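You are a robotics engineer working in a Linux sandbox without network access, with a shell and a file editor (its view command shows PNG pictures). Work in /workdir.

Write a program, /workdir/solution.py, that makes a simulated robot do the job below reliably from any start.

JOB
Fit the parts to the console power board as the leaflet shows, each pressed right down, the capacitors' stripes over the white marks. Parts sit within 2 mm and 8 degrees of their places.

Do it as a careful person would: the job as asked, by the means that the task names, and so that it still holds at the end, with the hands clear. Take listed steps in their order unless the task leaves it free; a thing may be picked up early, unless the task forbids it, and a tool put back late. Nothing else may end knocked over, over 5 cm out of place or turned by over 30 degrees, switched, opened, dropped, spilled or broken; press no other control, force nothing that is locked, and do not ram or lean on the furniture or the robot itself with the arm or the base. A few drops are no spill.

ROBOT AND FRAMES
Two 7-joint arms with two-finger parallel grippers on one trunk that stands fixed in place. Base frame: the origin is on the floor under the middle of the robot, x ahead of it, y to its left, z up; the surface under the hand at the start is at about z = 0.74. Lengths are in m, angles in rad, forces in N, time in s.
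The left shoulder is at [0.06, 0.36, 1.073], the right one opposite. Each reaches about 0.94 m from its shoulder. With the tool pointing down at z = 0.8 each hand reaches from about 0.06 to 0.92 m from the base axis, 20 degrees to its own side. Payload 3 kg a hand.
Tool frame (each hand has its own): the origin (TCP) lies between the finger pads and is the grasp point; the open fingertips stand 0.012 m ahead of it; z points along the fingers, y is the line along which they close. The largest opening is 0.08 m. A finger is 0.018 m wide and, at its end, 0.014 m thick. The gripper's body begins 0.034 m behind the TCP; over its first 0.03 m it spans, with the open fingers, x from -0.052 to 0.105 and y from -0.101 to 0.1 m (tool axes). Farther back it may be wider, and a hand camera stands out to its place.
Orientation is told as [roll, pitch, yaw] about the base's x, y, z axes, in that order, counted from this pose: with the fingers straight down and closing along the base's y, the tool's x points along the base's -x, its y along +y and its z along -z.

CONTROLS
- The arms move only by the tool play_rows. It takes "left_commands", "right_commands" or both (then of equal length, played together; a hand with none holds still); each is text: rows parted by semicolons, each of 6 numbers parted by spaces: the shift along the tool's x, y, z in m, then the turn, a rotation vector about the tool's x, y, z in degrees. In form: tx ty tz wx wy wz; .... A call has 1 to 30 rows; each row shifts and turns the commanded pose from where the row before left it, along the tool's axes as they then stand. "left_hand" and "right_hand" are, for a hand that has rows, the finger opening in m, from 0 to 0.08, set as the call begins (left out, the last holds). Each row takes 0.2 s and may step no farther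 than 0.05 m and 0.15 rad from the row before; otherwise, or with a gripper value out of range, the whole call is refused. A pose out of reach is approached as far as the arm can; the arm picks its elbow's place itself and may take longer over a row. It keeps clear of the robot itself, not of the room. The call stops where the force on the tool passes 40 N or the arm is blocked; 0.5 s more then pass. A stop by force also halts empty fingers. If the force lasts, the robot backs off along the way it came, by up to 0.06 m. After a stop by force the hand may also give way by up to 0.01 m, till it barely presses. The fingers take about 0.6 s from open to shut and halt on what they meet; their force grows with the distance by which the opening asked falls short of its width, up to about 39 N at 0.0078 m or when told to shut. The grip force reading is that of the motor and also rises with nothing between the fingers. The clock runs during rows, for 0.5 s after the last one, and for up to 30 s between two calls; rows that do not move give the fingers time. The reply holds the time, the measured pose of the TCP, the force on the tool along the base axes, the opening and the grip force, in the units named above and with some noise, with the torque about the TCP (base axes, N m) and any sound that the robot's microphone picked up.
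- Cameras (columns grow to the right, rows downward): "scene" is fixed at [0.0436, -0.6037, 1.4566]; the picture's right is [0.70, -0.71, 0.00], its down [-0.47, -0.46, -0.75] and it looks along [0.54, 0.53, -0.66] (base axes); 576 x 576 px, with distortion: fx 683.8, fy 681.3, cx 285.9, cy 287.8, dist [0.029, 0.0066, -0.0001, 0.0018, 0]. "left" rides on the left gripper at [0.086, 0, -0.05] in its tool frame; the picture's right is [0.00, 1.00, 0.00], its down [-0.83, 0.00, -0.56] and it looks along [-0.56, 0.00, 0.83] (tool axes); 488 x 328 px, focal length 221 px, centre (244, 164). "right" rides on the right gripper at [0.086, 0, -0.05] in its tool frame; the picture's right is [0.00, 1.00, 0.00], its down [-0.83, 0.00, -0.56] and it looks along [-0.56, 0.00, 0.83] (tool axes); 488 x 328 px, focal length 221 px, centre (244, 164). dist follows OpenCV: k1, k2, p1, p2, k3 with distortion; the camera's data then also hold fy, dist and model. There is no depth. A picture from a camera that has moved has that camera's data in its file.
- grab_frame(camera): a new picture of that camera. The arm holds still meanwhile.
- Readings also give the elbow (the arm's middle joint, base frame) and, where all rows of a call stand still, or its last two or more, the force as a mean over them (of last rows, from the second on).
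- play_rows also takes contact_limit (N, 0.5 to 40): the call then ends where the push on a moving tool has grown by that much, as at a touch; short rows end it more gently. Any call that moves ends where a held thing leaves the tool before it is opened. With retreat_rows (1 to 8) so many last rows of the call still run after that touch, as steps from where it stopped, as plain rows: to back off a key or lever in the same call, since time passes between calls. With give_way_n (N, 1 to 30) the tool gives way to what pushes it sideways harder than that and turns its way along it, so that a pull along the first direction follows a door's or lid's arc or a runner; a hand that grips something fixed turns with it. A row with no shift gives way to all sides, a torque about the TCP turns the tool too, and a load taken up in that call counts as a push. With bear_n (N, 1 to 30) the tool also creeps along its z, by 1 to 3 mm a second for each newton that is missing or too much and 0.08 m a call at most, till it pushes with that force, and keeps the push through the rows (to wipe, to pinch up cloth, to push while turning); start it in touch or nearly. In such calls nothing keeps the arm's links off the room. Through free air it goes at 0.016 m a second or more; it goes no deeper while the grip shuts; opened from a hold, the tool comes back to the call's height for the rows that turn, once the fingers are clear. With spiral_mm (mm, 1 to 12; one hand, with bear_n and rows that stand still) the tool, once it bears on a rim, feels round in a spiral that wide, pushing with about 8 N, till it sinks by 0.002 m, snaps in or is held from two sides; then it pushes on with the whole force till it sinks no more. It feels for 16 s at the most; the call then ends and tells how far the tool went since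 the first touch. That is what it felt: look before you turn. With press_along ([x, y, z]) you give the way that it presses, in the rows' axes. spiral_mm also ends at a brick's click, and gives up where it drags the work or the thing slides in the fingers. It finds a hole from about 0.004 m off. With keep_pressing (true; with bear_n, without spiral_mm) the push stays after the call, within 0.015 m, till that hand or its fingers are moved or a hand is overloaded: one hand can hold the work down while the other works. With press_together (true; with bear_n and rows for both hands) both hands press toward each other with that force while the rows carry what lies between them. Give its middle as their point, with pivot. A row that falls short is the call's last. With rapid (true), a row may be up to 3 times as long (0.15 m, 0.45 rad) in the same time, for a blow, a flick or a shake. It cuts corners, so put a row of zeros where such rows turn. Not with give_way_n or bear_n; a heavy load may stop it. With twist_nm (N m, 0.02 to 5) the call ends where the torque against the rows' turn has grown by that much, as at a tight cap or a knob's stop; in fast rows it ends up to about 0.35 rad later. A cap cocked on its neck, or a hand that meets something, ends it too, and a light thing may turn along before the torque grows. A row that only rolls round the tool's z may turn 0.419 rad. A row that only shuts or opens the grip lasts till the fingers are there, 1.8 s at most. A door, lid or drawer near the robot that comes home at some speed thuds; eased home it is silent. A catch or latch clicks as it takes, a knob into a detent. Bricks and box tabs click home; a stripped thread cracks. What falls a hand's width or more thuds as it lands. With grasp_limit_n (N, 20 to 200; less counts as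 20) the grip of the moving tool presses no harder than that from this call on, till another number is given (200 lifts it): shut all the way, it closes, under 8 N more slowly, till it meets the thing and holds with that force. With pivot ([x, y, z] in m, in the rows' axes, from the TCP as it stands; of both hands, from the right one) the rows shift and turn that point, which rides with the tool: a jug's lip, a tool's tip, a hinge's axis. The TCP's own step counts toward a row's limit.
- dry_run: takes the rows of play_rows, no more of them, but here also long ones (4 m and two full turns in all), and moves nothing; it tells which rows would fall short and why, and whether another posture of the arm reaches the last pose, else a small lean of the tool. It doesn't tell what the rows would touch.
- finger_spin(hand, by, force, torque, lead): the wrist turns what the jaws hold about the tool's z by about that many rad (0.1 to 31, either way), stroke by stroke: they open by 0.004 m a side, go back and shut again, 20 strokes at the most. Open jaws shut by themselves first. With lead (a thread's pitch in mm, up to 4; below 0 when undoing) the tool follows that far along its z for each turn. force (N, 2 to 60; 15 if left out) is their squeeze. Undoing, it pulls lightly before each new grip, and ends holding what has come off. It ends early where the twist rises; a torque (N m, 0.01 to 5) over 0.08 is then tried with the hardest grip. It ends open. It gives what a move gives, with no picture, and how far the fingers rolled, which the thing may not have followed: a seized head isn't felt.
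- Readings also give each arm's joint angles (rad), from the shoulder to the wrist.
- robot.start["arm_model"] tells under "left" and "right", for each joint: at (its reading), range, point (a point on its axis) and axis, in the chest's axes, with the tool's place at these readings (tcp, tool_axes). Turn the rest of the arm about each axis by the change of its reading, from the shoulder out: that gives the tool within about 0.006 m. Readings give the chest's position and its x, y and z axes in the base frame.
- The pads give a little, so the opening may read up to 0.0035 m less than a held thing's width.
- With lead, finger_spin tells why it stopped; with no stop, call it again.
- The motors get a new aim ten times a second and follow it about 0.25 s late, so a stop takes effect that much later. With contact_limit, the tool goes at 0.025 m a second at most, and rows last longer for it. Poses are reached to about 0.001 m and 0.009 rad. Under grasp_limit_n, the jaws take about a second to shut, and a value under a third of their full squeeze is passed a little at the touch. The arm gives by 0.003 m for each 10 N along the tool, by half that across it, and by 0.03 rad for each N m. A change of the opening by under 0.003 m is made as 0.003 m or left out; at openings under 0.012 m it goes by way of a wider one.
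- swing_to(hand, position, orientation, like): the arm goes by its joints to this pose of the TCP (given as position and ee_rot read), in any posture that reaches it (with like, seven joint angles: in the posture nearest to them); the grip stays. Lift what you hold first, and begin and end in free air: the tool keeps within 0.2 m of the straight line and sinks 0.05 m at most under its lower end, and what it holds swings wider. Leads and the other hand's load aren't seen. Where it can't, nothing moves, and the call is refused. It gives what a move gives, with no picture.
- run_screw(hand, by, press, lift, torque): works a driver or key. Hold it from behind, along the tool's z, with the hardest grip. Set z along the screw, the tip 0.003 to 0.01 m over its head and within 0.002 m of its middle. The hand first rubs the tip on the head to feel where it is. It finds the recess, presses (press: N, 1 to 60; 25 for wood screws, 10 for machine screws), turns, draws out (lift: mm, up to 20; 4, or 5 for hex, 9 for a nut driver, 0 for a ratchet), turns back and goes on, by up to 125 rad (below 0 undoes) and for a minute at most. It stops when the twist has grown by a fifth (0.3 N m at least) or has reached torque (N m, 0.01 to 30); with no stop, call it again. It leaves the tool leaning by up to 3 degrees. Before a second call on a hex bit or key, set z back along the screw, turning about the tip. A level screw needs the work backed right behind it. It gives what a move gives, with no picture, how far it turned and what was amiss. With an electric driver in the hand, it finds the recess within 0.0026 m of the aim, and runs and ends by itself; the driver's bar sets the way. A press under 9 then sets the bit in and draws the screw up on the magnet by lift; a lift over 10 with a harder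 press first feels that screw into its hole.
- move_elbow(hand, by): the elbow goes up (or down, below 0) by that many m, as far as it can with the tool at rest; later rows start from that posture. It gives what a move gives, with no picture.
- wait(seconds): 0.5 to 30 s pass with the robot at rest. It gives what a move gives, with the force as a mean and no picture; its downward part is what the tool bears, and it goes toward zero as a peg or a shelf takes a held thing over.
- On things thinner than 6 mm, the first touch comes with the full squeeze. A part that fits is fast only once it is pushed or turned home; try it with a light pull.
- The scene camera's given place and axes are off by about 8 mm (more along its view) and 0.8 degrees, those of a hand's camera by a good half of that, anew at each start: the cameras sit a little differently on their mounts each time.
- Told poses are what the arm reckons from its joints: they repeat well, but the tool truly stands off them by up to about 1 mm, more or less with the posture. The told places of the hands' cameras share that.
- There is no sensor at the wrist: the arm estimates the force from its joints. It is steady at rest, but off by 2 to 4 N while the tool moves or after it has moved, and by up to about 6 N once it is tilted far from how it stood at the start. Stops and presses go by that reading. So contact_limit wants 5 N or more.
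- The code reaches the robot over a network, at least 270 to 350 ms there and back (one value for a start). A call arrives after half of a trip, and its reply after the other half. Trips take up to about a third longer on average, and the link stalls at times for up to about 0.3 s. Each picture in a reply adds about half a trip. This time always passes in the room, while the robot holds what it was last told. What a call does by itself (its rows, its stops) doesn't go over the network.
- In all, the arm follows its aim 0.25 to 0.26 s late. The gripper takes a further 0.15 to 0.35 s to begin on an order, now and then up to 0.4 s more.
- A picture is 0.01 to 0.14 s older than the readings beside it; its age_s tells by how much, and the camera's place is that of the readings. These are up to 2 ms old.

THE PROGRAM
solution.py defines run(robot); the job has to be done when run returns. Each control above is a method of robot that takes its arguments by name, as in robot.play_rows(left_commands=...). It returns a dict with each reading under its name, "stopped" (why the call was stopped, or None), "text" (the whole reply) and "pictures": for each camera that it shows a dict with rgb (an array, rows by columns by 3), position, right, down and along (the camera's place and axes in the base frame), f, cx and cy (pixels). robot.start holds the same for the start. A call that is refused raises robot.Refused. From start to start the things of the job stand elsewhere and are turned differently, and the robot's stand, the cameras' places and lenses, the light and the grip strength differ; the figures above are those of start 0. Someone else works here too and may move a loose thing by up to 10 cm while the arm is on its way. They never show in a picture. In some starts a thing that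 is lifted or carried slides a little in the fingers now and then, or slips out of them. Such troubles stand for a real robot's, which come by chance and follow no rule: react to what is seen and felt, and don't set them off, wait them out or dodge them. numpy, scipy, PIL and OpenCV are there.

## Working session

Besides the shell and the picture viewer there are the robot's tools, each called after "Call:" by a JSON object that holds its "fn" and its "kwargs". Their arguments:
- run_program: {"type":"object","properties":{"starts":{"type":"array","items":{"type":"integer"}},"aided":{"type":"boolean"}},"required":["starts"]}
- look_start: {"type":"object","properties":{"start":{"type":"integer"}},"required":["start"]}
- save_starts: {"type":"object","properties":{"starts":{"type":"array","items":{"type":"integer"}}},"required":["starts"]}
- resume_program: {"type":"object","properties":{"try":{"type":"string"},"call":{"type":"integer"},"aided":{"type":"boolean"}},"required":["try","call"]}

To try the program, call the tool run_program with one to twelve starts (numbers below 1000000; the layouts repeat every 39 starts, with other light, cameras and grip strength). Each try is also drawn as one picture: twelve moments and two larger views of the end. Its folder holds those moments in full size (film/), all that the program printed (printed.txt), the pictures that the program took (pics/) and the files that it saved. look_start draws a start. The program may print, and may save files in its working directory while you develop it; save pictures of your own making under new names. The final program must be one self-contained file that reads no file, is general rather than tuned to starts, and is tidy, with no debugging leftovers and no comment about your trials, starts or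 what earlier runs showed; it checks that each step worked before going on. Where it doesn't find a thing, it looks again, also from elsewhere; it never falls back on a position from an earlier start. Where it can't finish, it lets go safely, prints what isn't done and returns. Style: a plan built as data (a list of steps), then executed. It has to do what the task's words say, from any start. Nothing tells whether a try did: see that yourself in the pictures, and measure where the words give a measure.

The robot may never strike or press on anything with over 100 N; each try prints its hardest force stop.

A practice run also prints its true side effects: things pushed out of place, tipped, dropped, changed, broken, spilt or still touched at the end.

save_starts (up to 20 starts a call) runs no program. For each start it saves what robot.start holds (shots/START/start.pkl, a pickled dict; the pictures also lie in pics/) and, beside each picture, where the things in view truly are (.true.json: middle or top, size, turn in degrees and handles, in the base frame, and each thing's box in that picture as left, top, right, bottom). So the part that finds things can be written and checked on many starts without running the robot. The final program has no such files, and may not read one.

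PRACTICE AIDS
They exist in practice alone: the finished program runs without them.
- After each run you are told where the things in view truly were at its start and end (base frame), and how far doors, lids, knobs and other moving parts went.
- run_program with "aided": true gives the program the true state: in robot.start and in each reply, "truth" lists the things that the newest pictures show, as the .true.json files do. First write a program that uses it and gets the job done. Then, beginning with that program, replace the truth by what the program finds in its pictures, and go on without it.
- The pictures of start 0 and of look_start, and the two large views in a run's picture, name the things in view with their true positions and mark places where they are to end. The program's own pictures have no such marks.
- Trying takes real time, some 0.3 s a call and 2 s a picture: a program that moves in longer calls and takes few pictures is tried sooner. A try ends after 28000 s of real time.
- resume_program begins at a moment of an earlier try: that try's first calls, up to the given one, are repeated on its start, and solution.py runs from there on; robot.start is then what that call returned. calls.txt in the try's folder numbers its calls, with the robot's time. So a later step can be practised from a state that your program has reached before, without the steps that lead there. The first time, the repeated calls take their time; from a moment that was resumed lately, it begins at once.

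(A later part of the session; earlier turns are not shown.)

```bash
cd /workdir; cat src/50_search.py src/60_solids.py src/65_arms.py
```

```text
# ------------------------------------------------------------------ searching for loose parts

CELL = 1.5 * MM
LAYER = 3 * MM
DIRECTIONS = 6
NAMES = list(MATERIALS)


def resting_turns(kind):
    """The orientations, up to a turn about the vertical, in which a part can rest."""
    on_side = [frame(X, Z), frame(X, -Z), frame(X, Y), frame(X, -Y)]
    if kind.either_way:
        on_side = on_side[::2]
    if min(kind.size) < 0.5 * max(kind.size) and not kind.round:
        on_side = [R for R in on_side if abs(R[2, np.argmin(kind.size)]) > 0.5]
    return on_side + [np.eye(3), turn(X, 180)]


class Template:
    """A resting part seen from above: points with their materials, and points on its edges."""

    def __init__(self, kind, rotation):
        corners = kind.shape.corners @ rotation.T
        low, high = corners.min(0), corners.max(0)
        self.rest = pose(-np.r_[(low + high)[:2] / 2, low[2]], rotation)
        self.yaws = np.arange(0, 180 if kind.either_way and abs(rotation[2, 2]) > 0.5 else 360, 12)
        fine, half = 3, 20
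        above = pose((0, 0, 2.0), np.diag([1.0, -1, -1]))
        lens = np.array([2.0 / CELL, half, half])
        labels, nearness = draw(kind.shape, inverse(above) @ self.rest, lens, (0, 0, 2 * half, 2 * half), fine)
        channel = np.array([-1] + [NAMES.index(name) for name in kind.shape.materials])[labels]
        height = np.clip(2.0 - 1 / np.maximum(nearness, 1e-6), 0, high[2] - low[2]).astype(np.float32)
        if kind.round and abs(rotation[2, 2]) < 0.5:
            height = np.minimum(height, 0.75 * height.max())
        rows, columns = np.indices(labels.shape)
        plane = np.dstack([(columns + 0.5) / fine - 0.5 - half, half + 0.5 - (rows + 0.5) / fine]) * CELL

        pins = channel == NAMES.index("pin")
        inside = (channel >= 0) & (((rows % 6 == 1) & (columns % 6 == 1)) | (pins & (rows % 3 == 1) & (columns % 3 == 1)))
        self.areas = np.column_stack([plane[inside], height[inside]])
        self.channels = channel[inside]
        self.area_weights = np.where(pins[inside], 4.5, 9.0).astype(np.float32)

        relief = blurred(np.dstack([channel == c for c in np.unique(channel)] + [height / (5 * MM)]).astype(np.float32), 1)
        gx, gy = cv2.Sobel(relief, -1, 1, 0), -cv2.Sobel(relief, -1, 0, 1)
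        strength = np.sum(gx ** 2 + gy ** 2, -1)
        free = strength > 6
        chosen = []
        for row, column in sorted(zip(*np.nonzero(free)), key=lambda at: -strength[at]):
            if free[row, column]:
                chosen.append((row, column))
                free[max(row - 3, 0):row + 4, max(column - 3, 0):column + 4] = False
        chosen = tuple(np.transpose(chosen[::2]))
        self.edges = np.column_stack([plane[chosen], cv2.dilate(height, np.ones((5, 5), np.uint8))[chosen]])
        self.normals = 0.5 * np.degrees(np.arctan2(2 * np.sum(gx * gy, -1), np.sum(gx ** 2 - gy ** 2, -1)))[chosen]
        self.total = self.area_weights.sum() + EDGE_WEIGHT * len(self.edges)


EDGE_WEIGHT = 14.0
SHADES = 40


@cache
def templates(name):
    return [Template(KINDS[name], rotation) for rotation in resting_turns(KINDS[name])]


@cache
def material_table():
    """For every colour: how much better each material explains it than the mat or the table does."""
    levels = (np.arange(SHADES, dtype=np.float32) + 0.5) ** 1.5 * (2.2 / SHADES ** 1.5)
    seen = np.stack(np.meshgrid(levels, levels, levels, indexing="ij"), -1).reshape(-1, 3)
    costs = np.column_stack([mismatch(seen * 1.6, nearest_shade(seen, name, 0.02) * 1.6) for name in NAMES])
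    ground = costs[:, :2].min(1, keepdims=True)
    return np.column_stack([ground - costs, ground]).astype(np.float32)


def material_scores(image, on_pad):
    """The table's rows for each pixel; black counts as ground where a pad is expected."""
    bins = np.minimum(SHADES * (np.maximum(image, 0) / 2.2) ** (1 / 1.5), SHADES - 1).astype(np.int32)
    scores = material_table()[(bins[..., 0] * SHADES + bins[..., 1]) * SHADES + bins[..., 2]]
    return scores - (on_pad * np.maximum(scores[..., NAMES.index("black")], 0))[..., None]


def edge_scores(image):
    """How clearly an edge of each direction runs through each pixel."""
    image = np.log(image + 0.15)
    gx, gy = cv2.Sobel(image, -1, 1, 0, scale=0.25), cv2.Sobel(image, -1, 0, 1, scale=0.25)
    xx, xy, yy = (np.sum(a * b, -1, keepdims=True) for a, b in ((gx, gx), (gx, gy), (gy, gy)))
    twice = np.radians(np.arange(DIRECTIONS, dtype=np.float32) * 360 / DIRECTIONS)
    return np.maximum((xx - yy) * np.cos(twice) + 2 * xy * np.sin(twice), -0.3 * (xx + yy)) / (xx + yy + 0.06) - 0.2


def evidence(views, centre, half, floor, layers):
    """Material and edge scores on level planes round a point, averaged over the views that see it."""
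    count = 2 * half + 1
    total = np.zeros((layers, count, count, len(NAMES) + 1 + DIRECTIONS), np.float32)
    weight = np.zeros((layers, count, count, 1), np.float32)
    across = np.arange(-half, half + 1) * CELL
    grid = np.stack(np.meshgrid(floor + np.arange(layers) * LAYER, centre[1] + across, centre[0] + across, indexing="ij")[::-1], -1)
    for view in views:
        on_pad = view.ground == GROUNDS.index("pad")
        image = np.dstack([blurred(view.colours, 0.7), view.hidden + 1, on_pad]).astype(np.float32)
        flat = np.vstack([view.flat(image, pose((0, 0, floor + layer * LAYER)), centre, (half * CELL,) * 2, CELL)
                          for layer in range(layers)])
        depths = ((grid - view.camera[:3, 3]) @ view.camera[:3, 2]).reshape(flat.shape[:2])
        seen = (flat[..., 3] > 0.99) & ((flat[..., 3] - 1) * depths < 1)
        seen = cv2.erode(seen.astype(np.uint8), np.ones((3, 3), np.uint8))
        scores = np.dstack([material_scores(flat[..., :3], flat[..., 4]), edge_scores(flat[..., :3])])
        total += (scores * seen[..., None]).reshape(total.shape)
        weight += seen.reshape(weight.shape)
    return total / np.maximum(weight, 1)


def propose(names, views, centre, reach, levels):
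    """Rough resting poses for kinds of parts near a point, best first: (score, name, pose).

    `levels` are the heights of what a part may rest on there."""
    radius = int(np.ceil(reach / CELL))
    half = radius + 18
    floor = min(levels)
    layers = int((max(levels) - floor + 45 * MM) / LAYER) + 1
    volume = evidence(views, centre, half, floor, layers)
    strides = np.array(volume.strides[:3])[::-1] // volume.itemsize
    steps = np.array([(i, j) for i in range(-radius, radius + 1) for j in range(-radius, radius + 1)])
    bases = (steps + half) @ strides[:2]
    values = volume.ravel()
    found = []
    for name, level in itertools.product(names, levels):
        for template in templates(name):
            points = np.vstack([template.areas, template.edges])
            weights = np.r_[template.area_weights, np.full(len(template.edges), EDGE_WEIGHT, np.float32)]
            spins = np.array([turn(Z, yaw) for yaw in template.yaws])
            cells = np.round((points @ spins.transpose(0, 2, 1) + (0, 0, level - floor)) / (CELL, CELL, LAYER))
            bins = np.round((template.normals + template.yaws[:, None]) * DIRECTIONS / 180) % DIRECTIONS
            channels = np.hstack([np.tile(template.channels, (len(spins), 1)), len(NAMES) + 1 + bins])
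            offsets = (cells @ strides + channels).astype(np.int32)
            sparse = np.flatnonzero(np.all((steps + radius) % 2 == 0, axis=1))
            scores = values[bases[sparse, None, None] + offsets] @ weights
            for _ in range(2):
                step, spin = np.unravel_index(np.argmax(scores), scores.shape)
                scores[:, (spin + np.arange(-3, 4)) % len(spins)] = -np.inf
                near = np.flatnonzero(np.abs(steps - steps[sparse[step]]).max(1) <= 1)
                close = (spin + np.arange(-1, 2)) % len(spins)
                exact = values[bases[near, None, None] + offsets[close]] @ weights
                step, spin = np.unravel_index(np.argmax(exact), exact.shape)
                T = pose((*(centre + steps[near[step]] * CELL), level), spins[close[spin]]) @ template.rest
                found.append((exact.max() / template.total ** 0.4, name, T))
    return sorted(found, key=lambda item: -item[0])


# --------------------------------------------------------------------------------- clearances

FAR = 30 * MM


@dataclass
class Solids:
    """Boxes, and cylinders about their own z axis, for checking clearances."""
    centres: np.ndarray
    axes: np.ndarray
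    halves: np.ndarray
    round: np.ndarray

    def __add__(self, other):
        return Solids(*(np.concatenate(pair) for pair in zip(vars(self).values(), vars(other).values())))

    def __getitem__(self, index):
        return Solids(*(column[index] for column in vars(self).values()))

    def at(self, poses):
        """The solids at one pose, or at each of several."""
        poses = np.reshape(poses, (-1, 1, 4, 4))
        centres = (poses[..., :3, :3] @ self.centres[..., None])[..., 0] + poses[..., :3, 3]
        return Solids(centres.reshape(-1, 3), (poses[..., :3, :3] @ self.axes).reshape(-1, 3, 3),
                      np.tile(self.halves, (len(poses), 1)), np.tile(self.round, len(poses)))

    def extent(self, direction):
        """The least and the greatest reach of all the solids along a direction."""
        middles, spans = self.centres @ direction, self.reach(np.reshape(direction, (1, 3)))[:, 0]
        return np.min(middles - spans), np.max(middles + spans)

    def reach(self, directions):
        """How far each solid reaches from its centre along each of its directions."""
        spans = np.abs(directions @ self.axes) * self.halves[:, None]
        return np.where(self.round[:, None], np.hypot(spans[..., 0], spans[..., 1]) + spans[..., 2], spans.sum(-1))


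def solid(x, y, z, round=False):
    """One solid from its extents in mm; a side given as one number reaches that far both ways."""
    ends = np.array([(-side, side) if np.isscalar(side) else side for side in (x, y, z)]) * MM
    return Solids(ends.mean(1)[None], np.eye(3)[None], np.diff(ends).T / 2, np.array([round]))


NOTHING = solid(0, 0, 0)[:0]


def gaps(moving, poses, fixed, far=FAR):
    """For each pose of the moving solids, a lower bound of their distance to the fixed ones, `far` at most."""
    placed = moving.at(poses)
    if not len(placed.round):
        return np.zeros(0)
    spans = placed.reach(np.eye(3))
    low, high = (placed.centres - spans).min(0) - far, (placed.centres + spans).max(0) + far
    fixed = fixed[np.all(np.abs(fixed.centres - (low + high) / 2) < fixed.reach(np.eye(3)) + (high - low) / 2, 1)]
    result = np.full(len(placed.round), far)
    apart = np.abs(placed.centres[:, None] - fixed.centres)
    apart -= spans[:, None] + fixed.reach(np.eye(3))
    first, second = np.nonzero(apart.max(-1) < far)
    for start in range(0, len(first), 4000):
        a, b = placed[first[start:start + 4000]], fixed[second[start:start + 4000]]
        offset = (b.centres - a.centres)[:, None]
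        own, other = a.axes.transpose(0, 2, 1), b.axes.transpose(0, 2, 1)
        radial = [offset - np.sum(offset * axes[:, 2:], -1, keepdims=True) * axes[:, 2:] for axes in (own, other)]
        directions = np.concatenate([own, other, *radial, np.cross(own[:, :, None], other[:, None]).reshape(-1, 9, 3)], 1)
        length = np.linalg.norm(directions, axis=-1)
        spaces = np.abs(np.sum(directions * offset, -1)) - a.reach(directions) - b.reach(directions)
        spaces = np.where(length > 1e-4, spaces / np.maximum(length, 1e-4), -1)
        np.minimum.at(result, first[start:start + 4000], spaces.max(1))
    return result.reshape(-1, len(moving.round)).min(1)


HAND_BODY = (solid(21, 101, (-97, -34)) + solid((-52, -22), 15, (-80, -45))
             + solid((72, 106), 15, (-78, -47)) + solid((20, 75), 15, (-88, -58))
             + solid(45, 45, (-230, -97), round=True) + solid(22, 101, (-140, -97)))


@cache
def finger_solids(opening, narrowest=None, spare=0.0):
    """The room that the fingers take at one opening, or on their way to a narrower one; `spare` widens them."""
    outer, inner = opening / MM / 2, (opening if narrowest is None else narrowest) / MM / 2
    fingers = NOTHING
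    for side in (1, -1):
        for half, start, end, z in ((8.8, 0, 14.4, (-6, 12)), (9.5, 0, 20.3, (-16, -6)), (10.5, 6, 26, (-34, -16))):
            fingers += solid(half + spare / MM, sorted((side * (inner + start), side * (outer + end))), z)
    return fingers


@cache
def part_solids(name, with_pins=True):
    kind = KINDS[name]
    body = solid(kind.size[0] / 2, kind.size[1] / 2, (0, kind.size[2]), kind.round)
    bounds = np.abs(body.centres) + body.halves + 1e-6
    for flat in (solid(*sides) for sides in kind.flats):
        if np.any(np.abs(flat.centres) + flat.halves > bounds):
            body += flat
    (x0, y0), (x1, y1) = np.min(kind.pins, 0) - 0.8, np.max(kind.pins, 0) + 0.8
    return body + solid((x0, x1), (y0, y1), (-PIN_LENGTH, 0)) if with_pins else body

# --------------------------------------------------------------------------------------- arms

OPEN = 0.08
CAMERA_PLACE = np.array([0.086, 0.0, -0.05])
CAMERA_AXIS = np.array([-0.5625, 0.0, 0.8268])


class Trouble(Exception):
    """A step did not go as planned."""


class Chain:
    """The joints of one arm, to tell beforehand what it can reach."""

    def __init__(self, model, chest):
        self.zero = np.array(model["at"])
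        self.low, self.high = np.transpose(model["range"])
        self.low[3] = 0.5
        self.points = apply(chest, model["point"])
        self.axes = np.array(model["axis"]) @ chest[:3, :3].T
        self.axes /= np.linalg.norm(self.axes, axis=1, keepdims=True)
        self.home = chest @ pose(model["tcp"], frame(model["tool_axes"][2], model["tool_axes"][0]))

    def forward(self, joints):
        """The tool's pose and its Jacobian."""
        R, shift = np.eye(3), np.zeros(3)
        axes, points = np.empty((2, 7, 3))
        for i, angle in enumerate(joints - self.zero):
            axes[i], points[i] = R @ self.axes[i], R @ self.points[i] + shift
            R = R @ cv2.Rodrigues(self.axes[i] * angle)[0]
            shift = points[i] - R @ self.points[i]
        T = pose(shift, R) @ self.home
        return T, np.vstack([np.cross(axes, T[:3, 3] - points).T, axes.T])

    def follow(self, joints, path):
        """The joint angles at the end of a path of poses, or None if the arm cannot follow it."""
        for goal in path:
            for _ in range(8):
                T, J = self.forward(joints)
                error = np.r_[goal[:3, 3] - T[:3, 3], cv2.Rodrigues(goal[:3, :3] @ T[:3, :3].T)[0].ravel()]
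                if np.linalg.norm(error) < 4e-3:
                    break
                ease = np.clip(np.minimum(joints - self.low, self.high - joints) / 0.4, 0.15, 1)
                pull = -0.15 * joints * (np.arange(7) == 2)
                step = pull + ease * (J.T @ np.linalg.solve((J * ease) @ J.T + 2e-4 * np.eye(6), error - J @ pull))
                joints = np.clip(joints + step / max(1, np.abs(step).max() / 0.5), self.low + 0.06, self.high - 0.06)
            else:
                return None
        return joints

    def strain(self, joints):
        """From 0 in an easy posture to about 1 at the end of a joint's range."""
        room = np.minimum(joints - self.low, self.high - joints) / np.r_[np.full(6, 0.5), 0.25]
        return np.sum(np.clip(1 - room, 0, 1) ** 2) + max(0.0, abs(joints[2]) - 0.8)


def yaw_and_lean(T):
    """A tool's orientation as a turn about the vertical (degrees) and a lean (rotation vector)."""
    axis = np.cross(-Z, T[:3, 2])
    lean = axis * np.arctan2(np.linalg.norm(axis), -T[2, 2]) / max(np.linalg.norm(axis), 1e-9)
    level = cv2.Rodrigues(-lean)[0] @ T[:3, :3] @ FINGERS_DOWN
    return np.degrees(np.arctan2(level[1, 0], level[0, 0])), lean


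def nearest_turn(angle, near):
    return near + (angle - near + 180) % 360 - 180


def yaw_change(start, goal):
    return nearest_turn(yaw_and_lean(goal)[0] - yaw_and_lean(start)[0], 0)


def straight(start, goal, stride=0.035, twist=7.0):
    """Poses along the straight way to a goal, the start left out."""
    count = int(max(1, np.ceil(distance(start, goal) / stride), np.ceil(angle_between(start, goal) / twist)))
    return [between(start, goal, (i + 1) / count) for i in range(count)]


def sweep(start, goal, yaw, stride=0.035, twist=7.0):
    """Poses along the straight way to a goal on which the tool turns by that many degrees about the vertical."""
    (first, lean), (_, last_lean) = yaw_and_lean(start), yaw_and_lean(goal)
    turning = np.hypot(yaw, np.degrees(np.linalg.norm(last_lean - lean)))
    count = int(max(1, np.ceil(distance(start, goal) / stride), np.ceil(turning / twist)))
    return [pose(start[:3, 3] + share * (goal[:3, 3] - start[:3, 3]),
                 cv2.Rodrigues(lean + share * (last_lean - lean))[0] @ pointing(first + share * yaw))
            for share in np.arange(1, count + 1) / count]


class Arm:
    """One arm: its newest readings, its aim, its camera's calibration and what it holds."""

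    def __init__(self, hand, start):
        self.hand = hand
        self.side = SIDE[hand]
        self.chain = Chain(start["arm_model"][hand], pose(start["chest position"], np.transpose(start["chest axes"])))
        self.park = pose((0.50, 0.45 * self.side, 1.01), pointing())
        self.offset = np.zeros(3)   # of the tool from where the readings put it
        self.card = None
        self.load = None            # the part that it holds, posed in the tool frame
        self.span = OPEN            # the opening at which the fingers met that part
        self.misses = 0             # moves that went wrong since it took that part
        self.mishaps = []           # poses at which a move went wrong
        self.read(start)
        self.aim = self.tool
        picture = start["pictures"][hand]
        self.eye = inverse(self.tool) @ pose(picture["position"], frame(picture["along"], picture["right"]))
        self.rest = self.chain.follow(self.joints, straight(self.tool, self.park))

    def read(self, reply):
        rotation = Rotation.from_euler("xyz", reply[f"{self.hand}_ee_rot"]).as_matrix() @ FINGERS_DOWN
        self.tool = pose(reply[f"{self.hand}_position"] + self.offset, rotation)
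        self.joints = np.array(reply[f"{self.hand}_joint angles"])
        self.opening = reply[f"{self.hand}_opening"]
        self.force = np.array(reply[f"{self.hand}_contact_force"])

    def solids(self):
        """The hand with its load, in the tool frame."""
        hand = HAND_BODY + finger_solids(self.opening)
        return hand + part_solids(self.load.name).at(self.load.pose) if self.load else hand

    def bearing(self, T):
        x, y, _ = T[:3, 3] - self.chain.points[0]
        return np.degrees(np.arctan2(y, x))

    def ways_round(self, joints, start, goal):
        """The turns about the vertical by which the tool can get to a goal, easiest first: (strain, degrees, joints)."""
        short, ways = yaw_change(start, goal), []
        for yaw in (short, short - np.copysign(360, short)):
            wrist = joints[6] + self.side * np.radians(yaw - self.bearing(goal) + self.bearing(start))
            if self.chain.low[6] - 0.8 < wrist < self.chain.high[6] + 0.8:
                end = self.chain.follow(joints, sweep(start, goal, yaw, 0.12, 25))
                ways += [] if end is None else [(self.chain.strain(end), yaw, end)]
        return sorted(ways, key=lambda way: way[0] + 0.0005 * abs(way[1]))

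    def strain_at(self, goal):
        """How awkward a pose is for this arm; infinite if it is out of reach or too far on the other's side."""
        across = -self.side * apply(goal, -0.1 * Z)[1]
        if across > 0.22:
            return np.inf
        joints = self.rest.copy()
        joints[0] -= self.side * np.radians(self.bearing(goal) - self.bearing(self.park))
        ways = self.ways_round(joints, self.chain.forward(joints)[0], goal)
        return ways[0][0] + 2 * max(0.0, across) if ways else np.inf

    def bad_luck(self, goal):
        """How often something went wrong at about this pose."""
        return sum(distance(T, goal) < 0.075 and angle_between(T, goal) < 11 for T in self.mishaps)

    def rows(self, path):
        """A path from the present aim in the robot's notation."""
        steps = (to_vector(inverse(last) @ goal) for last, goal in zip([self.aim, *path], path))
        text = "; ".join(" ".join(f"{value:.6f}" for value in (*step[:3], *np.degrees(step[3:]))) for step in steps)
        return {f"{self.hand}_commands": text}


class Rig:
    """The robot: moves along lists of poses, works the fingers and takes pictures."""

    def __init__(self, robot):
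        self.robot = robot
        self.arms = {hand: Arm(hand, robot.start) for hand in HANDS}
        self.missing = None         # the name of a part that went missing, and where it was last known to be

    def other(self, arm):
        return self.arms[OTHER[arm.hand]]

    def take(self, reply):
        for arm in self.arms.values():
            arm.read(reply)
            if distance(arm.tool, arm.aim) > 6 * MM or angle_between(arm.tool, arm.aim) > 2.5:
                arm.aim = arm.tool
        for arm in self.arms.values():
            if arm.load and arm.opening < 0.5 * arm.span:
                self.missing = arm.load.name, arm.tool[:3, 3]
                arm.load, arm.aim = None, arm.tool
                raise Trouble(f"the part slipped out of the {arm.hand} hand")
        return reply

    def play(self, arm, path, opening=None, **options):
        """Send the tool through the poses, one row each, and return the last reply."""
        if opening is not None:
            options[f"{arm.hand}_hand"] = float(np.clip(opening, 0, OPEN))
        for first in range(0, len(path), 30):
            rows, arm.aim = arm.rows(path[first:first + 30]), path[first:first + 30][-1]
            try:
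                reply = self.take(self.robot.play_rows(**rows, **options))
            except self.robot.Refused as refusal:
                arm.aim = arm.tool
                raise Trouble(f"the robot refused a move: {refusal}") from refusal
            if reply["stopped"] or "bear_n" in options or arm.aim is arm.tool:
                arm.aim = arm.tool
                break
        return reply

    def can_follow(self, arm, path):
        text = self.robot.dry_run(**arm.rows(path[::-int(np.ceil(len(path) / 30))][::-1]))["text"]
        if text != "every row is in reach": trace("  dry:", text[text.find("("):][:150])  # DBG
        return "would" not in text

    def unwind(self, arm):
        """Bring an arm that stands at its parking place back into its easy posture."""
        if np.abs(arm.joints - arm.rest).max() > 0.35:
            with suppress(self.robot.Refused):
                self.take(self.robot.swing_to(hand=arm.hand, position=list(arm.park[:3, 3]), orientation=[0, 0, 0],
                                              like=list(arm.rest)))
                arm.aim = arm.tool

    def move(self, arm, path, opening=None, **options):
        """Follow a path through free air and make sure that the tool got to its end."""
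        reply = self.play(arm, [*path, path[-1]], opening, **options)
        if reply["stopped"]:
            raise Trouble(f"the {arm.hand} arm was stopped: {reply['stopped']}")
        if distance(arm.tool, path[-1]) > 6 * MM or angle_between(arm.tool, path[-1]) > 2.5:
            raise Trouble(f"the {arm.hand} arm fell short of its goal")

    def slide(self, arm, goal, stride=0.01, **options):
        self.move(arm, straight(arm.aim, goal, stride), **options)

    def settle(self, arm, goal):
        """Take out what friction in the joints has left between the tool and a pose close by."""
        for _ in range(2):
            if distance(arm.tool, goal) > 0.6 * MM or angle_between(arm.tool, goal) > 0.5:
                before = to_vector(inverse(goal) @ arm.tool)  # DBG
                arm.aim = arm.tool
                self.play(arm, [goal])
                trace("    settle", before * [1e3, 1e3, 1e3, 57, 57, 57], to_vector(inverse(goal) @ arm.tool) * [1e3, 1e3, 1e3, 57, 57, 57])  # DBG

    def grip(self, arm, opening):
        """Set the fingers and wait until they are there."""
        self.play(arm, [arm.aim] * 5, opening)

    def look(self, arm, even_out=True):
        picture = self.robot.grab_frame(camera=arm.hand)["pictures"][arm.hand]
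        view = View(arm.hand, picture["rgb"], np.array([picture["f"], picture["cx"], picture["cy"]]),
                    arm.tool @ arm.eye, arm.tool, arm.opening)
        view.hidden = finger_nearness(view, view.tool, view.opening)
        if arm.card is not None:
            view.colours = balanced(view.rgb, arm.card, even_out)
        return view


def viewpoint(target, away, rotation):
    """The tool pose, so turned, at which its camera looks straight at a point from that far away."""
    return pose(target - rotation @ (CAMERA_PLACE + away * CAMERA_AXIS), rotation)
```

```bash
cd /workdir; cat src/70_bench.py
```

```text
# ---------------------------------------------------------------------------------- the bench

PAD_BOXES = [((x - width / 2, x + width / 2), (y - depth / 2, y + depth / 2), (0, 9)) for (x, y), (width, depth) in PADS]
MAT_BOX, TICKET_BOX = (330, 150, (-8, 0)), ((-319, -241), (143, 148), (0, 47))
TRAY_SOLIDS = sum((solid(*sides) for sides in PAD_BOXES + [MAT_BOX, TICKET_BOX]), solid(900, (-178, 600), (-40, -8)))
TRAY_SHAPE = Shape([face for sides in PAD_BOXES for face in box(*sides, "pad")] + box(*MAT_BOX, "pad", top="mat")
                   + box(*TICKET_BOX, "other") + box((-462, 500), (-173, 330), (-9, -8), "table"))
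BOARD_SOLIDS = solid(119, 69, (-18, 1))
BOARD_SHAPE = Shape(box(112, 63, (-1, 0), "board") + box(121, 71, (-18, -8), "other") + box(116, 66, (-8, -1), "other"))
LEAFLET_LEAN = pose(rotation=turn(X, -20))
LEAFLET_SOLIDS = (solid(210, (0, 6), (0, 282)).at(LEAFLET_LEAN) + solid(210, (0, 193), (0, 8))
                  + solid(210, (-30, 0), (0, 282)).at(pose(193 * MM * Y, turn(X, 20))))
SURE = 40.0                     # the lead from which it is clear which way round a part is
LEAFLET_SHAPE = Shape(prism(0, [(-3, 0), (195, 0), (96, 268)], -212, 212, "other"))


@dataclass(eq=False)
class Part:
    """A part: its kind, and its pose in the frame of the base or of the tool that holds it."""
    name: str
    pose: np.ndarray
    gain: float = 0.0           # the area (mm2) that it explains in a picture
    share: float = 0.0          # the same as a share of its outline
    merit: float = 0.0          # the gain over all pictures, the pins counting fourfold
    end_lead: float = 0.0       # by how much all pictures so far favour it over itself upside down
    spin_lead: float = 0.0      # and over itself turned about its own axis
    planted: bool = False       # it stands with its pins in the holes of a pad

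    @property
    def middle(self):
        return apply(self.pose, KINDS[self.name].middle)

    @property
    def credible(self):
        return self.gain > 15 and self.share > 0.45 * KINDS[self.name].distinct

    @property
    def standing(self):
        """How it compares with other explanations of the same spot; a part is likely to stand on its own pad."""
        return 1.3 * self.gain + 10 if self.planted else self.gain


def fitted_part(part, views, **options):
    """The part at the pose near its present one that fits the pictures best."""
    kind = KINDS[part.name]
    T, areas = fit_shape(kind.shape, part.pose, views, **options)
    gain, cover = areas.sum(0)
    pins = sum(sign * compare(piece, T, view, steps=False, whole=kind.shape)[0][0]
               for sign, piece in ((1, kind.shape), (-1, kind.body)) for view in views)
    return replace(part, pose=T, gain=gain / max(1, np.count_nonzero(areas[:, 1])), share=gain / max(cover, 1.0),
                   merit=gain + 3 * pins)


def refined(part, views, **options):
    return fitted_part(part, views, stages=(1, 0.5, 0, 0, 0), **options)


def best_turned(part, rotations, views, **options):
    """The part that fits the pictures best after one of these turns about its middle, told in its own axes."""
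    kind = KINDS[part.name]
    poses = [part.pose @ pose(kind.middle - rotation @ kind.middle, rotation) for rotation in rotations]
    if len(poses) > 2:
        poses.sort(key=lambda T: -sum(compare(kind.shape, T, view, 0.7, False)[0][0] for view in views))
    return max((refined(replace(part, pose=T), views, **options) for T in poses[:2]), key=lambda rival: rival.merit)


def best_spun(part, views, **options):
    """The part as it is, or turned about its own axis if the views make up for its lead."""
    kind = KINDS[part.name]
    if kind.either_way:
        return replace(part, spin_lead=np.inf)
    if kind.round:
        part = best_turned(part, [turn(Z, angle) for angle in range(-30, 31, 10)], views, **options)
    rival = best_turned(part, [turn(Z, angle) for angle in (range(60, 301, 15) if kind.round else [180])], views, **options)
    lead = part.merit - rival.merit + min(part.spin_lead, 2 * SURE)
    trace("    spin", round(part.merit), round(rival.merit), round(angle_between(part.pose, rival.pose)), "had", round(part.spin_lead), "now", round(lead))  # DBG
    return replace(part if lead > 0 else rival, spin_lead=abs(lead))


def best_way_round(part, views, **options):
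    """The part as it is, or turned in one of the ways that look nearly alike if the views make up for its leads."""
    part = best_spun(part, views, **options)
    flips = [turn(Z, angle) @ turn(X, 180) for angle in range(0, 360, 20 if KINDS[part.name].round else 180)]
    rival = best_turned(part, flips, views, **options)
    lead = part.merit - rival.merit + min(part.end_lead, 2 * SURE)
    trace("    ends", round(part.merit), round(rival.merit), "had", round(part.end_lead), "now", round(lead))  # DBG
    if lead > 0:
        return replace(part, end_lead=lead)
    return best_spun(replace(rival, end_lead=-lead, spin_lead=0.0), views, **options)


def align(guess, inner, outer, views, images, reach, swing=4.0):
    """The pose on the table at which the images are highest at `inner` points and lowest at `outer` ones."""
    for step, shift, twist, spin in ((6 * MM, reach, 2.0, swing), (2 * MM, 6 * MM, 0.8, 1.6), (0.7 * MM, 1.4 * MM, 0.25, 0.5)):
        shifts, yaws = (np.arange(-round(limit / unit), round(limit / unit) + 1) * unit
                        for limit, unit in ((shift, step), (spin, twist)))
        poses = guess @ np.array([pose((x, y, 0), turn(Z, yaw)) for yaw in yaws for x in shifts for y in shifts])
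        scores = np.zeros(len(poses))
        for batch in np.array_split(np.arange(len(poses)), len(yaws)):
            sides = [points @ poses[batch, :3, :3].transpose(0, 2, 1) + poses[batch, None, :3, 3] for points in (inner, outer)]
            for view, image in zip(views, images):
                (high, seen), (low, also_seen) = (view.sample(image, points) for points in sides)
                scores[batch] += np.sum(np.tanh(high - low) * (seen & also_seen), 1)
        guess = poses[np.argmax(scores)]
    return guess


class Bench:
    """What is known of the things on the table."""

    def __init__(self, board):
        self.board = board
        self.tray = board @ pose((0, -40 * MM, -BOARD_HEIGHT))
        self.leaflet = board @ pose((0, 118.5 * MM, -BOARD_HEIGHT - MAT_THICKNESS))
        self.leaflet_found = False
        self.loose = []
        self.fitted = []
        self.refuted = []           # kinds and points of parts that a closer look did not bear out

    def seat(self, place):
        """The pose of the part that belongs on a footprint."""
        return self.board @ pose((*np.array(PLACES[place][1]) * MM, 0))

    def fixtures(self):
        shifts = [0.0] if self.leaflet_found else [-0.12, 0.12]
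        solids = (TRAY_SOLIDS.at(self.tray) + BOARD_SOLIDS.at(self.board)
                  + LEAFLET_SOLIDS.at([self.leaflet @ pose(shift * X) for shift in shifts]))
        for place in self.fitted:
            solids += part_solids(PLACES[place][0], False).at(self.seat(place))
        return solids

    def obstacles(self, *but):
        return sum((part_solids(part.name).at(part.pose) for part in self.loose if part not in but), self.fixtures())

    def locate_tray(self, views):
        """The tray, by its dark pads on the green mat."""
        sides = np.array([(1, 0), (-1, 0), (0, 1), (0, -1)])
        inner, outer = (np.array([[*np.add(middle, side * (np.array(size) / 2 + margin)), height]
                                  for middle, size in PADS for side in sides]) * MM
                        for margin, height in ((-2, 9), (2, 0)))
        images = [-2.5 * blurred(view.colours[..., 1], 1.2) for view in views]
        self.tray = align(self.tray, inner, outer, views, images, 0.05)

    def locate_leaflet(self, views):
        """The leaflet, by its white margin."""
        inner, outer = (apply(LEAFLET_LEAN, np.array(
            [(side * (210 + margin), 0, height) for side in (-1, 1) for height in range(10, 150, 12)]
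            + [(along, 0, 2 - margin) for along in range(-200, 201, 25)]) * MM) for margin in (-4, 4))
        images = [6 * np.log(blurred(view.rgb[..., 0] + np.float32(20), 0.8)) for view in views]
        self.leaflet = align(self.leaflet, inner, outer, views, images, 0.11)
        self.leaflet_found = True

    def locate_board(self, views):
        """The board, by the edge of its deep green."""
        edge = [((x, side * 63), (0, side)) for x in range(-100, 101, 10) for side in (1, -1)]
        edge += [((side * 112, y), (side, 0)) for y in range(-50, 51, 6) for side in (1, -1)]
        inner, outer = (np.array([[*np.add(point, np.multiply(out, margin)), 0] for point, out in edge]) * MM
                        for margin in (-3, 3))
        images = [blurred(3 * np.log((view.colours[..., 1] + 0.1) / (view.colours[..., 0] + 0.1)), 1.0) for view in views]
        self.board = align(self.board, inner, outer, views, images, 0.11, 20)

    def track_board(self, view):
        """Follow the board, which gives a little to every press, by the free footprints in a view.

        Returns False if footprints should show there and none does."""
        marks, expected = [], 0
        for place in PLACES.keys() - self.fitted:
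            centre = np.array(PLACES[place][1]) * MM
            half = (np.array(KINDS[PLACES[place][0]].size[:2]) / 2 + 3) * MM
            grid = [[*(centre + half * share), 0] for share in itertools.product((-0.7, 0, 0.7), repeat=2)]
            away = np.linalg.norm(self.seat(place)[:3, 3] - view.camera[:3, 3])
            if away < 0.22 and view.sample(view.ground, apply(self.board, grid))[1].sum() >= 5:
                offset, score = match_print(view, self.board, centre, half, 8 * MM, 0.35 * MM)
                expected += 1
                marks += [(*centre, *offset, 0.25 * MM * (away / 0.12) ** 2)] if score > 0.55 else []
                trace("      mark", place, offset * 1e3, round(score, 2), round(away, 2))  # DBG
        if not marks or len(marks) < expected / 3:
            return not expected
        x, y, dx, dy, spread = np.transpose(sorted(marks))

        def errors(v):
            return np.r_[(v[0] - v[2] * y - dx) / spread, (v[1] + v[2] * x - dy) / spread, v / (4 * MM, 4 * MM, 0.01)]

        u, v, angle = least_squares(errors, [np.median(dx), np.median(dy), 0], loss="soft_l1", x_scale=(MM, MM, 0.01)).x
        self.board = self.board @ pose((u, v, 0), turn(Z, np.degrees(angle)))
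        trace("  board moved", np.array([u * 1e3, v * 1e3, np.degrees(angle)]), len(marks))  # DBG
        return True

    def backdrop(self, view):
        """Note in a view what it shows where no loose part lies, and what may hide one."""
        things = [(TRAY_SHAPE, self.tray), (BOARD_SHAPE, self.board), (LEAFLET_SHAPE, self.leaflet)]
        things += [(KINDS[PLACES[place][0]].shape, self.seat(place)) for place in self.fitted]
        window = (0, 0, *view.rgb.shape[1::-1])
        ground, nearest = np.zeros(view.rgb.shape[:2], np.uint8), np.zeros(view.rgb.shape[:2], np.float32)
        for shape, T in things:
            labels, nearness = draw(shape, inverse(view.camera) @ T, view.lens, window)
            codes = np.array([0] + [GROUNDS.index(name if name in GROUNDS else "other") for name in shape.materials], np.uint8)
            ground, nearest = np.where(nearness > nearest, codes[labels], ground), np.maximum(nearness, nearest)
        flat = np.isin(ground, [GROUNDS.index(name) for name in ("table", "mat", "board")])
        view.hidden = np.maximum(view.hidden, np.where(flat, 0, nearest / (1 + 4 * MM * nearest)))
        view.ground = ground.copy()
        view.ground[(ground == GROUNDS.index("board")) & (print_in_view(view, self.board) > 40)] = GROUNDS.index("other")
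        for name, width in (("other", 7), ("pad", 3)):
            code = GROUNDS.index(name)
            view.ground[cv2.dilate((ground == code).astype(np.uint8), np.ones((width, width), np.uint8)) > 0] = code
        return view

    def levels(self, point, reach):
        """The heights of what a part may rest on within reach of a point."""
        spot = apply(inverse(self.tray), point)[:2]
        inside_mat = min(TRAY_HALF - np.abs(spot))
        inside_board = min(BOARD_HALF - np.abs(apply(inverse(self.board), point)[:2]))
        inside_pad = max(min(np.array(size) * MM / 2 - np.abs(spot - np.array(middle) * MM)) for middle, size in PADS)
        choices = ((-MAT_THICKNESS, inside_mat < reach), (0.0, inside_mat > -reach and inside_board < reach),
                   (PAD_HEIGHT, inside_pad > -reach / 2), (BOARD_HEIGHT, inside_board > -reach))
        return [self.tray[2, 3] + height for height, possible in choices if possible]

    def is_safe(self, point, floor):
        """Whether a part that rests at that height can be slid to a point without tipping over an edge."""
        u, v, _ = apply(inverse(self.tray), point)
        inside_mat = min(TRAY_HALF - np.abs([u, v]))
        return abs(u) < 0.42 and -0.135 < v < 0.3 and (inside_mat > 8 * MM or floor < self.tray[2, 3] - 4 * MM)

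    def oddities(self, views, centre, half):
        """Points of the table at which the views show something that is not accounted for."""
        step, heights = 2 * MM, (2 * MM, 9 * MM, 16 * MM)
        plain = [GROUNDS.index(name) for name in ("table", "mat", "pad")]
        total = np.zeros((len(heights), *(np.round(2 * half[::-1] / step).astype(int) + 1), 2), np.float32)
        for view in views:
            smooth = blurred(view.colours, 0.7)
            odd = material_scores(smooth, view.ground == GROUNDS.index("pad"))[..., -1]
            ripple = blurred(np.abs(smooth[..., 1] - blurred(smooth[..., 1], 3)), 1.5)
            bare = cv2.erode((view.ground == GROUNDS.index("table")).astype(np.uint8), np.ones((9, 9), np.uint8))
            odd = np.maximum(odd, bare * np.minimum(4 * ripple, 0.6))
            for part in self.loose:
                labels = draw(KINDS[part.name].shape, inverse(view.camera) @ part.pose, view.lens, (0, 0, *odd.shape[::-1]))[0]
                odd[cv2.dilate(labels, np.ones((7, 7), np.uint8)) > 0] = 0
            usable = np.isin(view.ground, plain) & (view.hidden * (view.camera[2, 3] - self.tray[2, 3] - 0.03) < 1)
            image = np.dstack([odd * usable, usable]).astype(np.float32)
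            total += np.array([view.flat(image, self.tray @ pose(height * Z), centre, half, step) for height in heights])
        level = np.max([blurred(layer[..., 0] / np.maximum(layer[..., 1], 0.9), 2) for layer in total], 0)
        rows, columns = np.nonzero((level == cv2.dilate(level, np.ones((13, 13), np.uint8))) & (level > 0.2))
        order = np.argsort(-level[rows, columns])
        spots = np.column_stack([columns, rows])[order] * step + centre - half
        return apply(self.tray, np.column_stack([spots, np.full(len(spots), 8 * MM)]))

    @staticmethod
    def best_views(views, point, count=4):
        """The nearest views that show a point and the space round it."""
        around = point + 12 * MM * np.array([X, Y, -X, -Y]) + 4 * MM * Z
        good = [view for view in views if view.sample(view.ground, around)[1].sum() >= 3]
        return sorted(good, key=lambda view: np.sum((view.camera[:3, 3] - point) ** 2) / (view.camera[2, 3] - point[2]))[:count]

    def planted(self, names, views, point, reach):
        """The parts, each in its likeliest turn, that could stand with their pins in a pad near a point."""
        parts = []
        for (middle, size), name in itertools.product(PADS, names):
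            kind, top = KINDS[name], self.tray @ pose(np.array([*middle, 9]) * MM)
            yaws = [yaw for yaw in range(0, 180 if kind.either_way else 360, 90)
                    if np.allclose(np.roll(size, yaw // 90), np.add(kind.size[:2], 8), atol=0.5)]
            if yaws and np.linalg.norm((top[:3, 3] - point)[:2]) < reach + 5 * MM:
                on_pad = Shape(kind.faces + box(kind.size[0] / 2 + 4, kind.size[1] / 2 + 4, (-9, 0), "black"))
                poses = [fit_shape(on_pad, top @ pose(rotation=turn(Z, yaw)), views, (3, 3, 0.1, 0.1, 0.1, 0.3),
                                   stages=(1.5, 1, 0.5, 0))[0] for yaw in yaws]
                *rivals, best = sorted((fitted_part(Part(name, T), views, stages=()) for T in poses), key=lambda part: part.merit)
                lead = best.merit - rivals[-1].merit if rivals else np.inf
                parts.append(replace(best, end_lead=np.inf, spin_lead=lead, planted=True))
        return parts

    def identify(self, names, views, point, reach):
        """The kind and pose of part that explains the views round a point best, or None."""
        fixed = self.fixtures()
        proposals = [Part(name, T) for _, name, T in propose(names, views, point[:2], reach, self.levels(point, reach))
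                     if gaps(part_solids(name, False), T, fixed)[0] > -7 * MM]
        kinds = list(dict.fromkeys(part.name for part in proposals))
        tries = [part for kind, count in zip(kinds, (3, 2, 2, 1) if len(kinds) > 1 else (5,))
                 for part in [part for part in proposals if part.name == kind][:count]]
        rough = sorted((fitted_part(part, views, stages=(1.5, 1.5, 1, 0.5, 0)) for part in tries), key=lambda part: -part.gain)
        found = [part for part in (refined(part, views) for part in rough[:2]) if self.can_rest(part)]
        return max(found + self.planted(names, views, point, reach), key=lambda part: part.standing, default=None)

    def can_rest(self, part):
        """Whether a part lies on the fixed things, neither deep inside them nor in the air."""
        fixed = self.fixtures()
        return (gaps(part_solids(part.name, False), part.pose, fixed)[0] > -5 * MM
                and gaps(part_solids(part.name), part.pose, fixed)[0] < 6 * MM)

    def clashes(self, part):
        """The loose parts that would share their room with this one."""
        body = part_solids(part.name, False)
        return [other for other in self.loose
                if gaps(body, part.pose, part_solids(other.name, False).at(other.pose))[0] < -4 * MM]

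    def admit(self, part):
        """Count a part among the loose ones, unless it is doubtful or another explains its place better."""
        if part and part.credible and all(part.standing > rival.standing for rival in self.clashes(part)):
            self.loose = [other for other in self.loose if other not in self.clashes(part)] + [part]

    def discover(self, views, centre, half):
        """Add the parts that the views show in a region of the tray's frame and that are not yet known."""
        for spot in self.oddities(views, np.asarray(centre), np.asarray(half)):
            near = self.best_views(views, spot)
            if near and all(np.linalg.norm((part.middle - spot)[:2]) > 16 * MM for part in self.loose):
                part = self.identify(self.wanted(), near, spot, 12 * MM)
                trace("  spot", spot * 1e3, len(near), part and (part.name, part.middle * 1e3, round(part.gain), round(part.share, 2), part.planted))  # DBG
                self.admit(part)

    def comb(self, name, views, centre, half):
        """Try one kind of part all over a region of the tray's frame, also where it would not stand out."""
        found, pitch = [], 0.06
        counts = np.ceil(2 * np.asarray(half) / pitch)
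        for offset in itertools.product(*(np.arange(count) - (count - 1) / 2 for count in counts)):
            spot = apply(self.tray, (*(centre + pitch * np.array(offset)), BOARD_HEIGHT + 8 * MM))
            near = self.best_views(views, spot)
            part = self.identify([name], near, spot, pitch / 2) if len(near) > 1 else None
            if part and part.credible and not self.clashes(part) and not self.is_refuted(part):
                found.append(part)
                trace("  combed", part.middle * 1e3, round(part.gain), round(part.share, 2))  # DBG
        self.admit(max(found, key=lambda part: part.gain, default=None))

    def is_refuted(self, part):
        return any(name == part.name and np.linalg.norm(point - part.middle) < 12 * MM for name, point in self.refuted)

    def review(self, views, target):
        """Check the parts round a target against new, close views; return the target as it now lies, or None."""
        point = target.middle
        self.loose = [part for part in self.loose if part is not target]
        for part in list(self.loose):
            near = self.best_views(views, part.middle)
            if near and np.linalg.norm(part.middle - point) < 0.08:
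                fresh = fitted_part(part, near, stages=(1, 0.5, 0) if len(near) > 1 and not part.planted else ())
                self.loose.remove(part)
                self.loose += [fresh] if fresh.credible or (part.planted and fresh.gain > 0) else []
        near = self.best_views(views, point)
        if len(near) > 1:
            kept = fitted_part(Part(target.name, target.pose), near)
            options = [kept if self.can_rest(kept) else None, self.identify(self.wanted(), near, point, 7 * MM)]
            self.admit(max(filter(None, options), key=lambda part: part.standing, default=None))
        self.discover(views, apply(inverse(self.tray), point)[:2], (0.09, 0.09))
        for part in self.candidates(target.name):
            near = self.best_views(views, part.middle)
            if np.linalg.norm(part.middle - point) < 25 * MM and len(near) > 1:
                self.loose.remove(part)
                if not part.planted:
                    part = best_way_round(refined(Part(part.name, part.pose), near), near)
                trace("  review", part.name, part.middle * 1e3, part.pose[2, :3], round(part.gain), round(part.share, 2), part.planted, round(min(part.spin_lead, 999)))  # DBG
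                self.loose.append(part)
                return part
        self.refuted.append((target.name, point))
        return None

    def candidates(self, name):
        """The loose parts of a kind, the most convincing first, and no more than there can be."""
        parts = sorted((part for part in self.loose if part.name == name), key=lambda part: -part.share)
        return parts[:sum(kind == name and place not in self.fitted for place, (kind, _) in PLACES.items())]

    def wanted(self):
        """The kinds of the parts that are not yet fitted."""
        return list(dict.fromkeys(kind for place, (kind, _) in PLACES.items() if place not in self.fitted))
```

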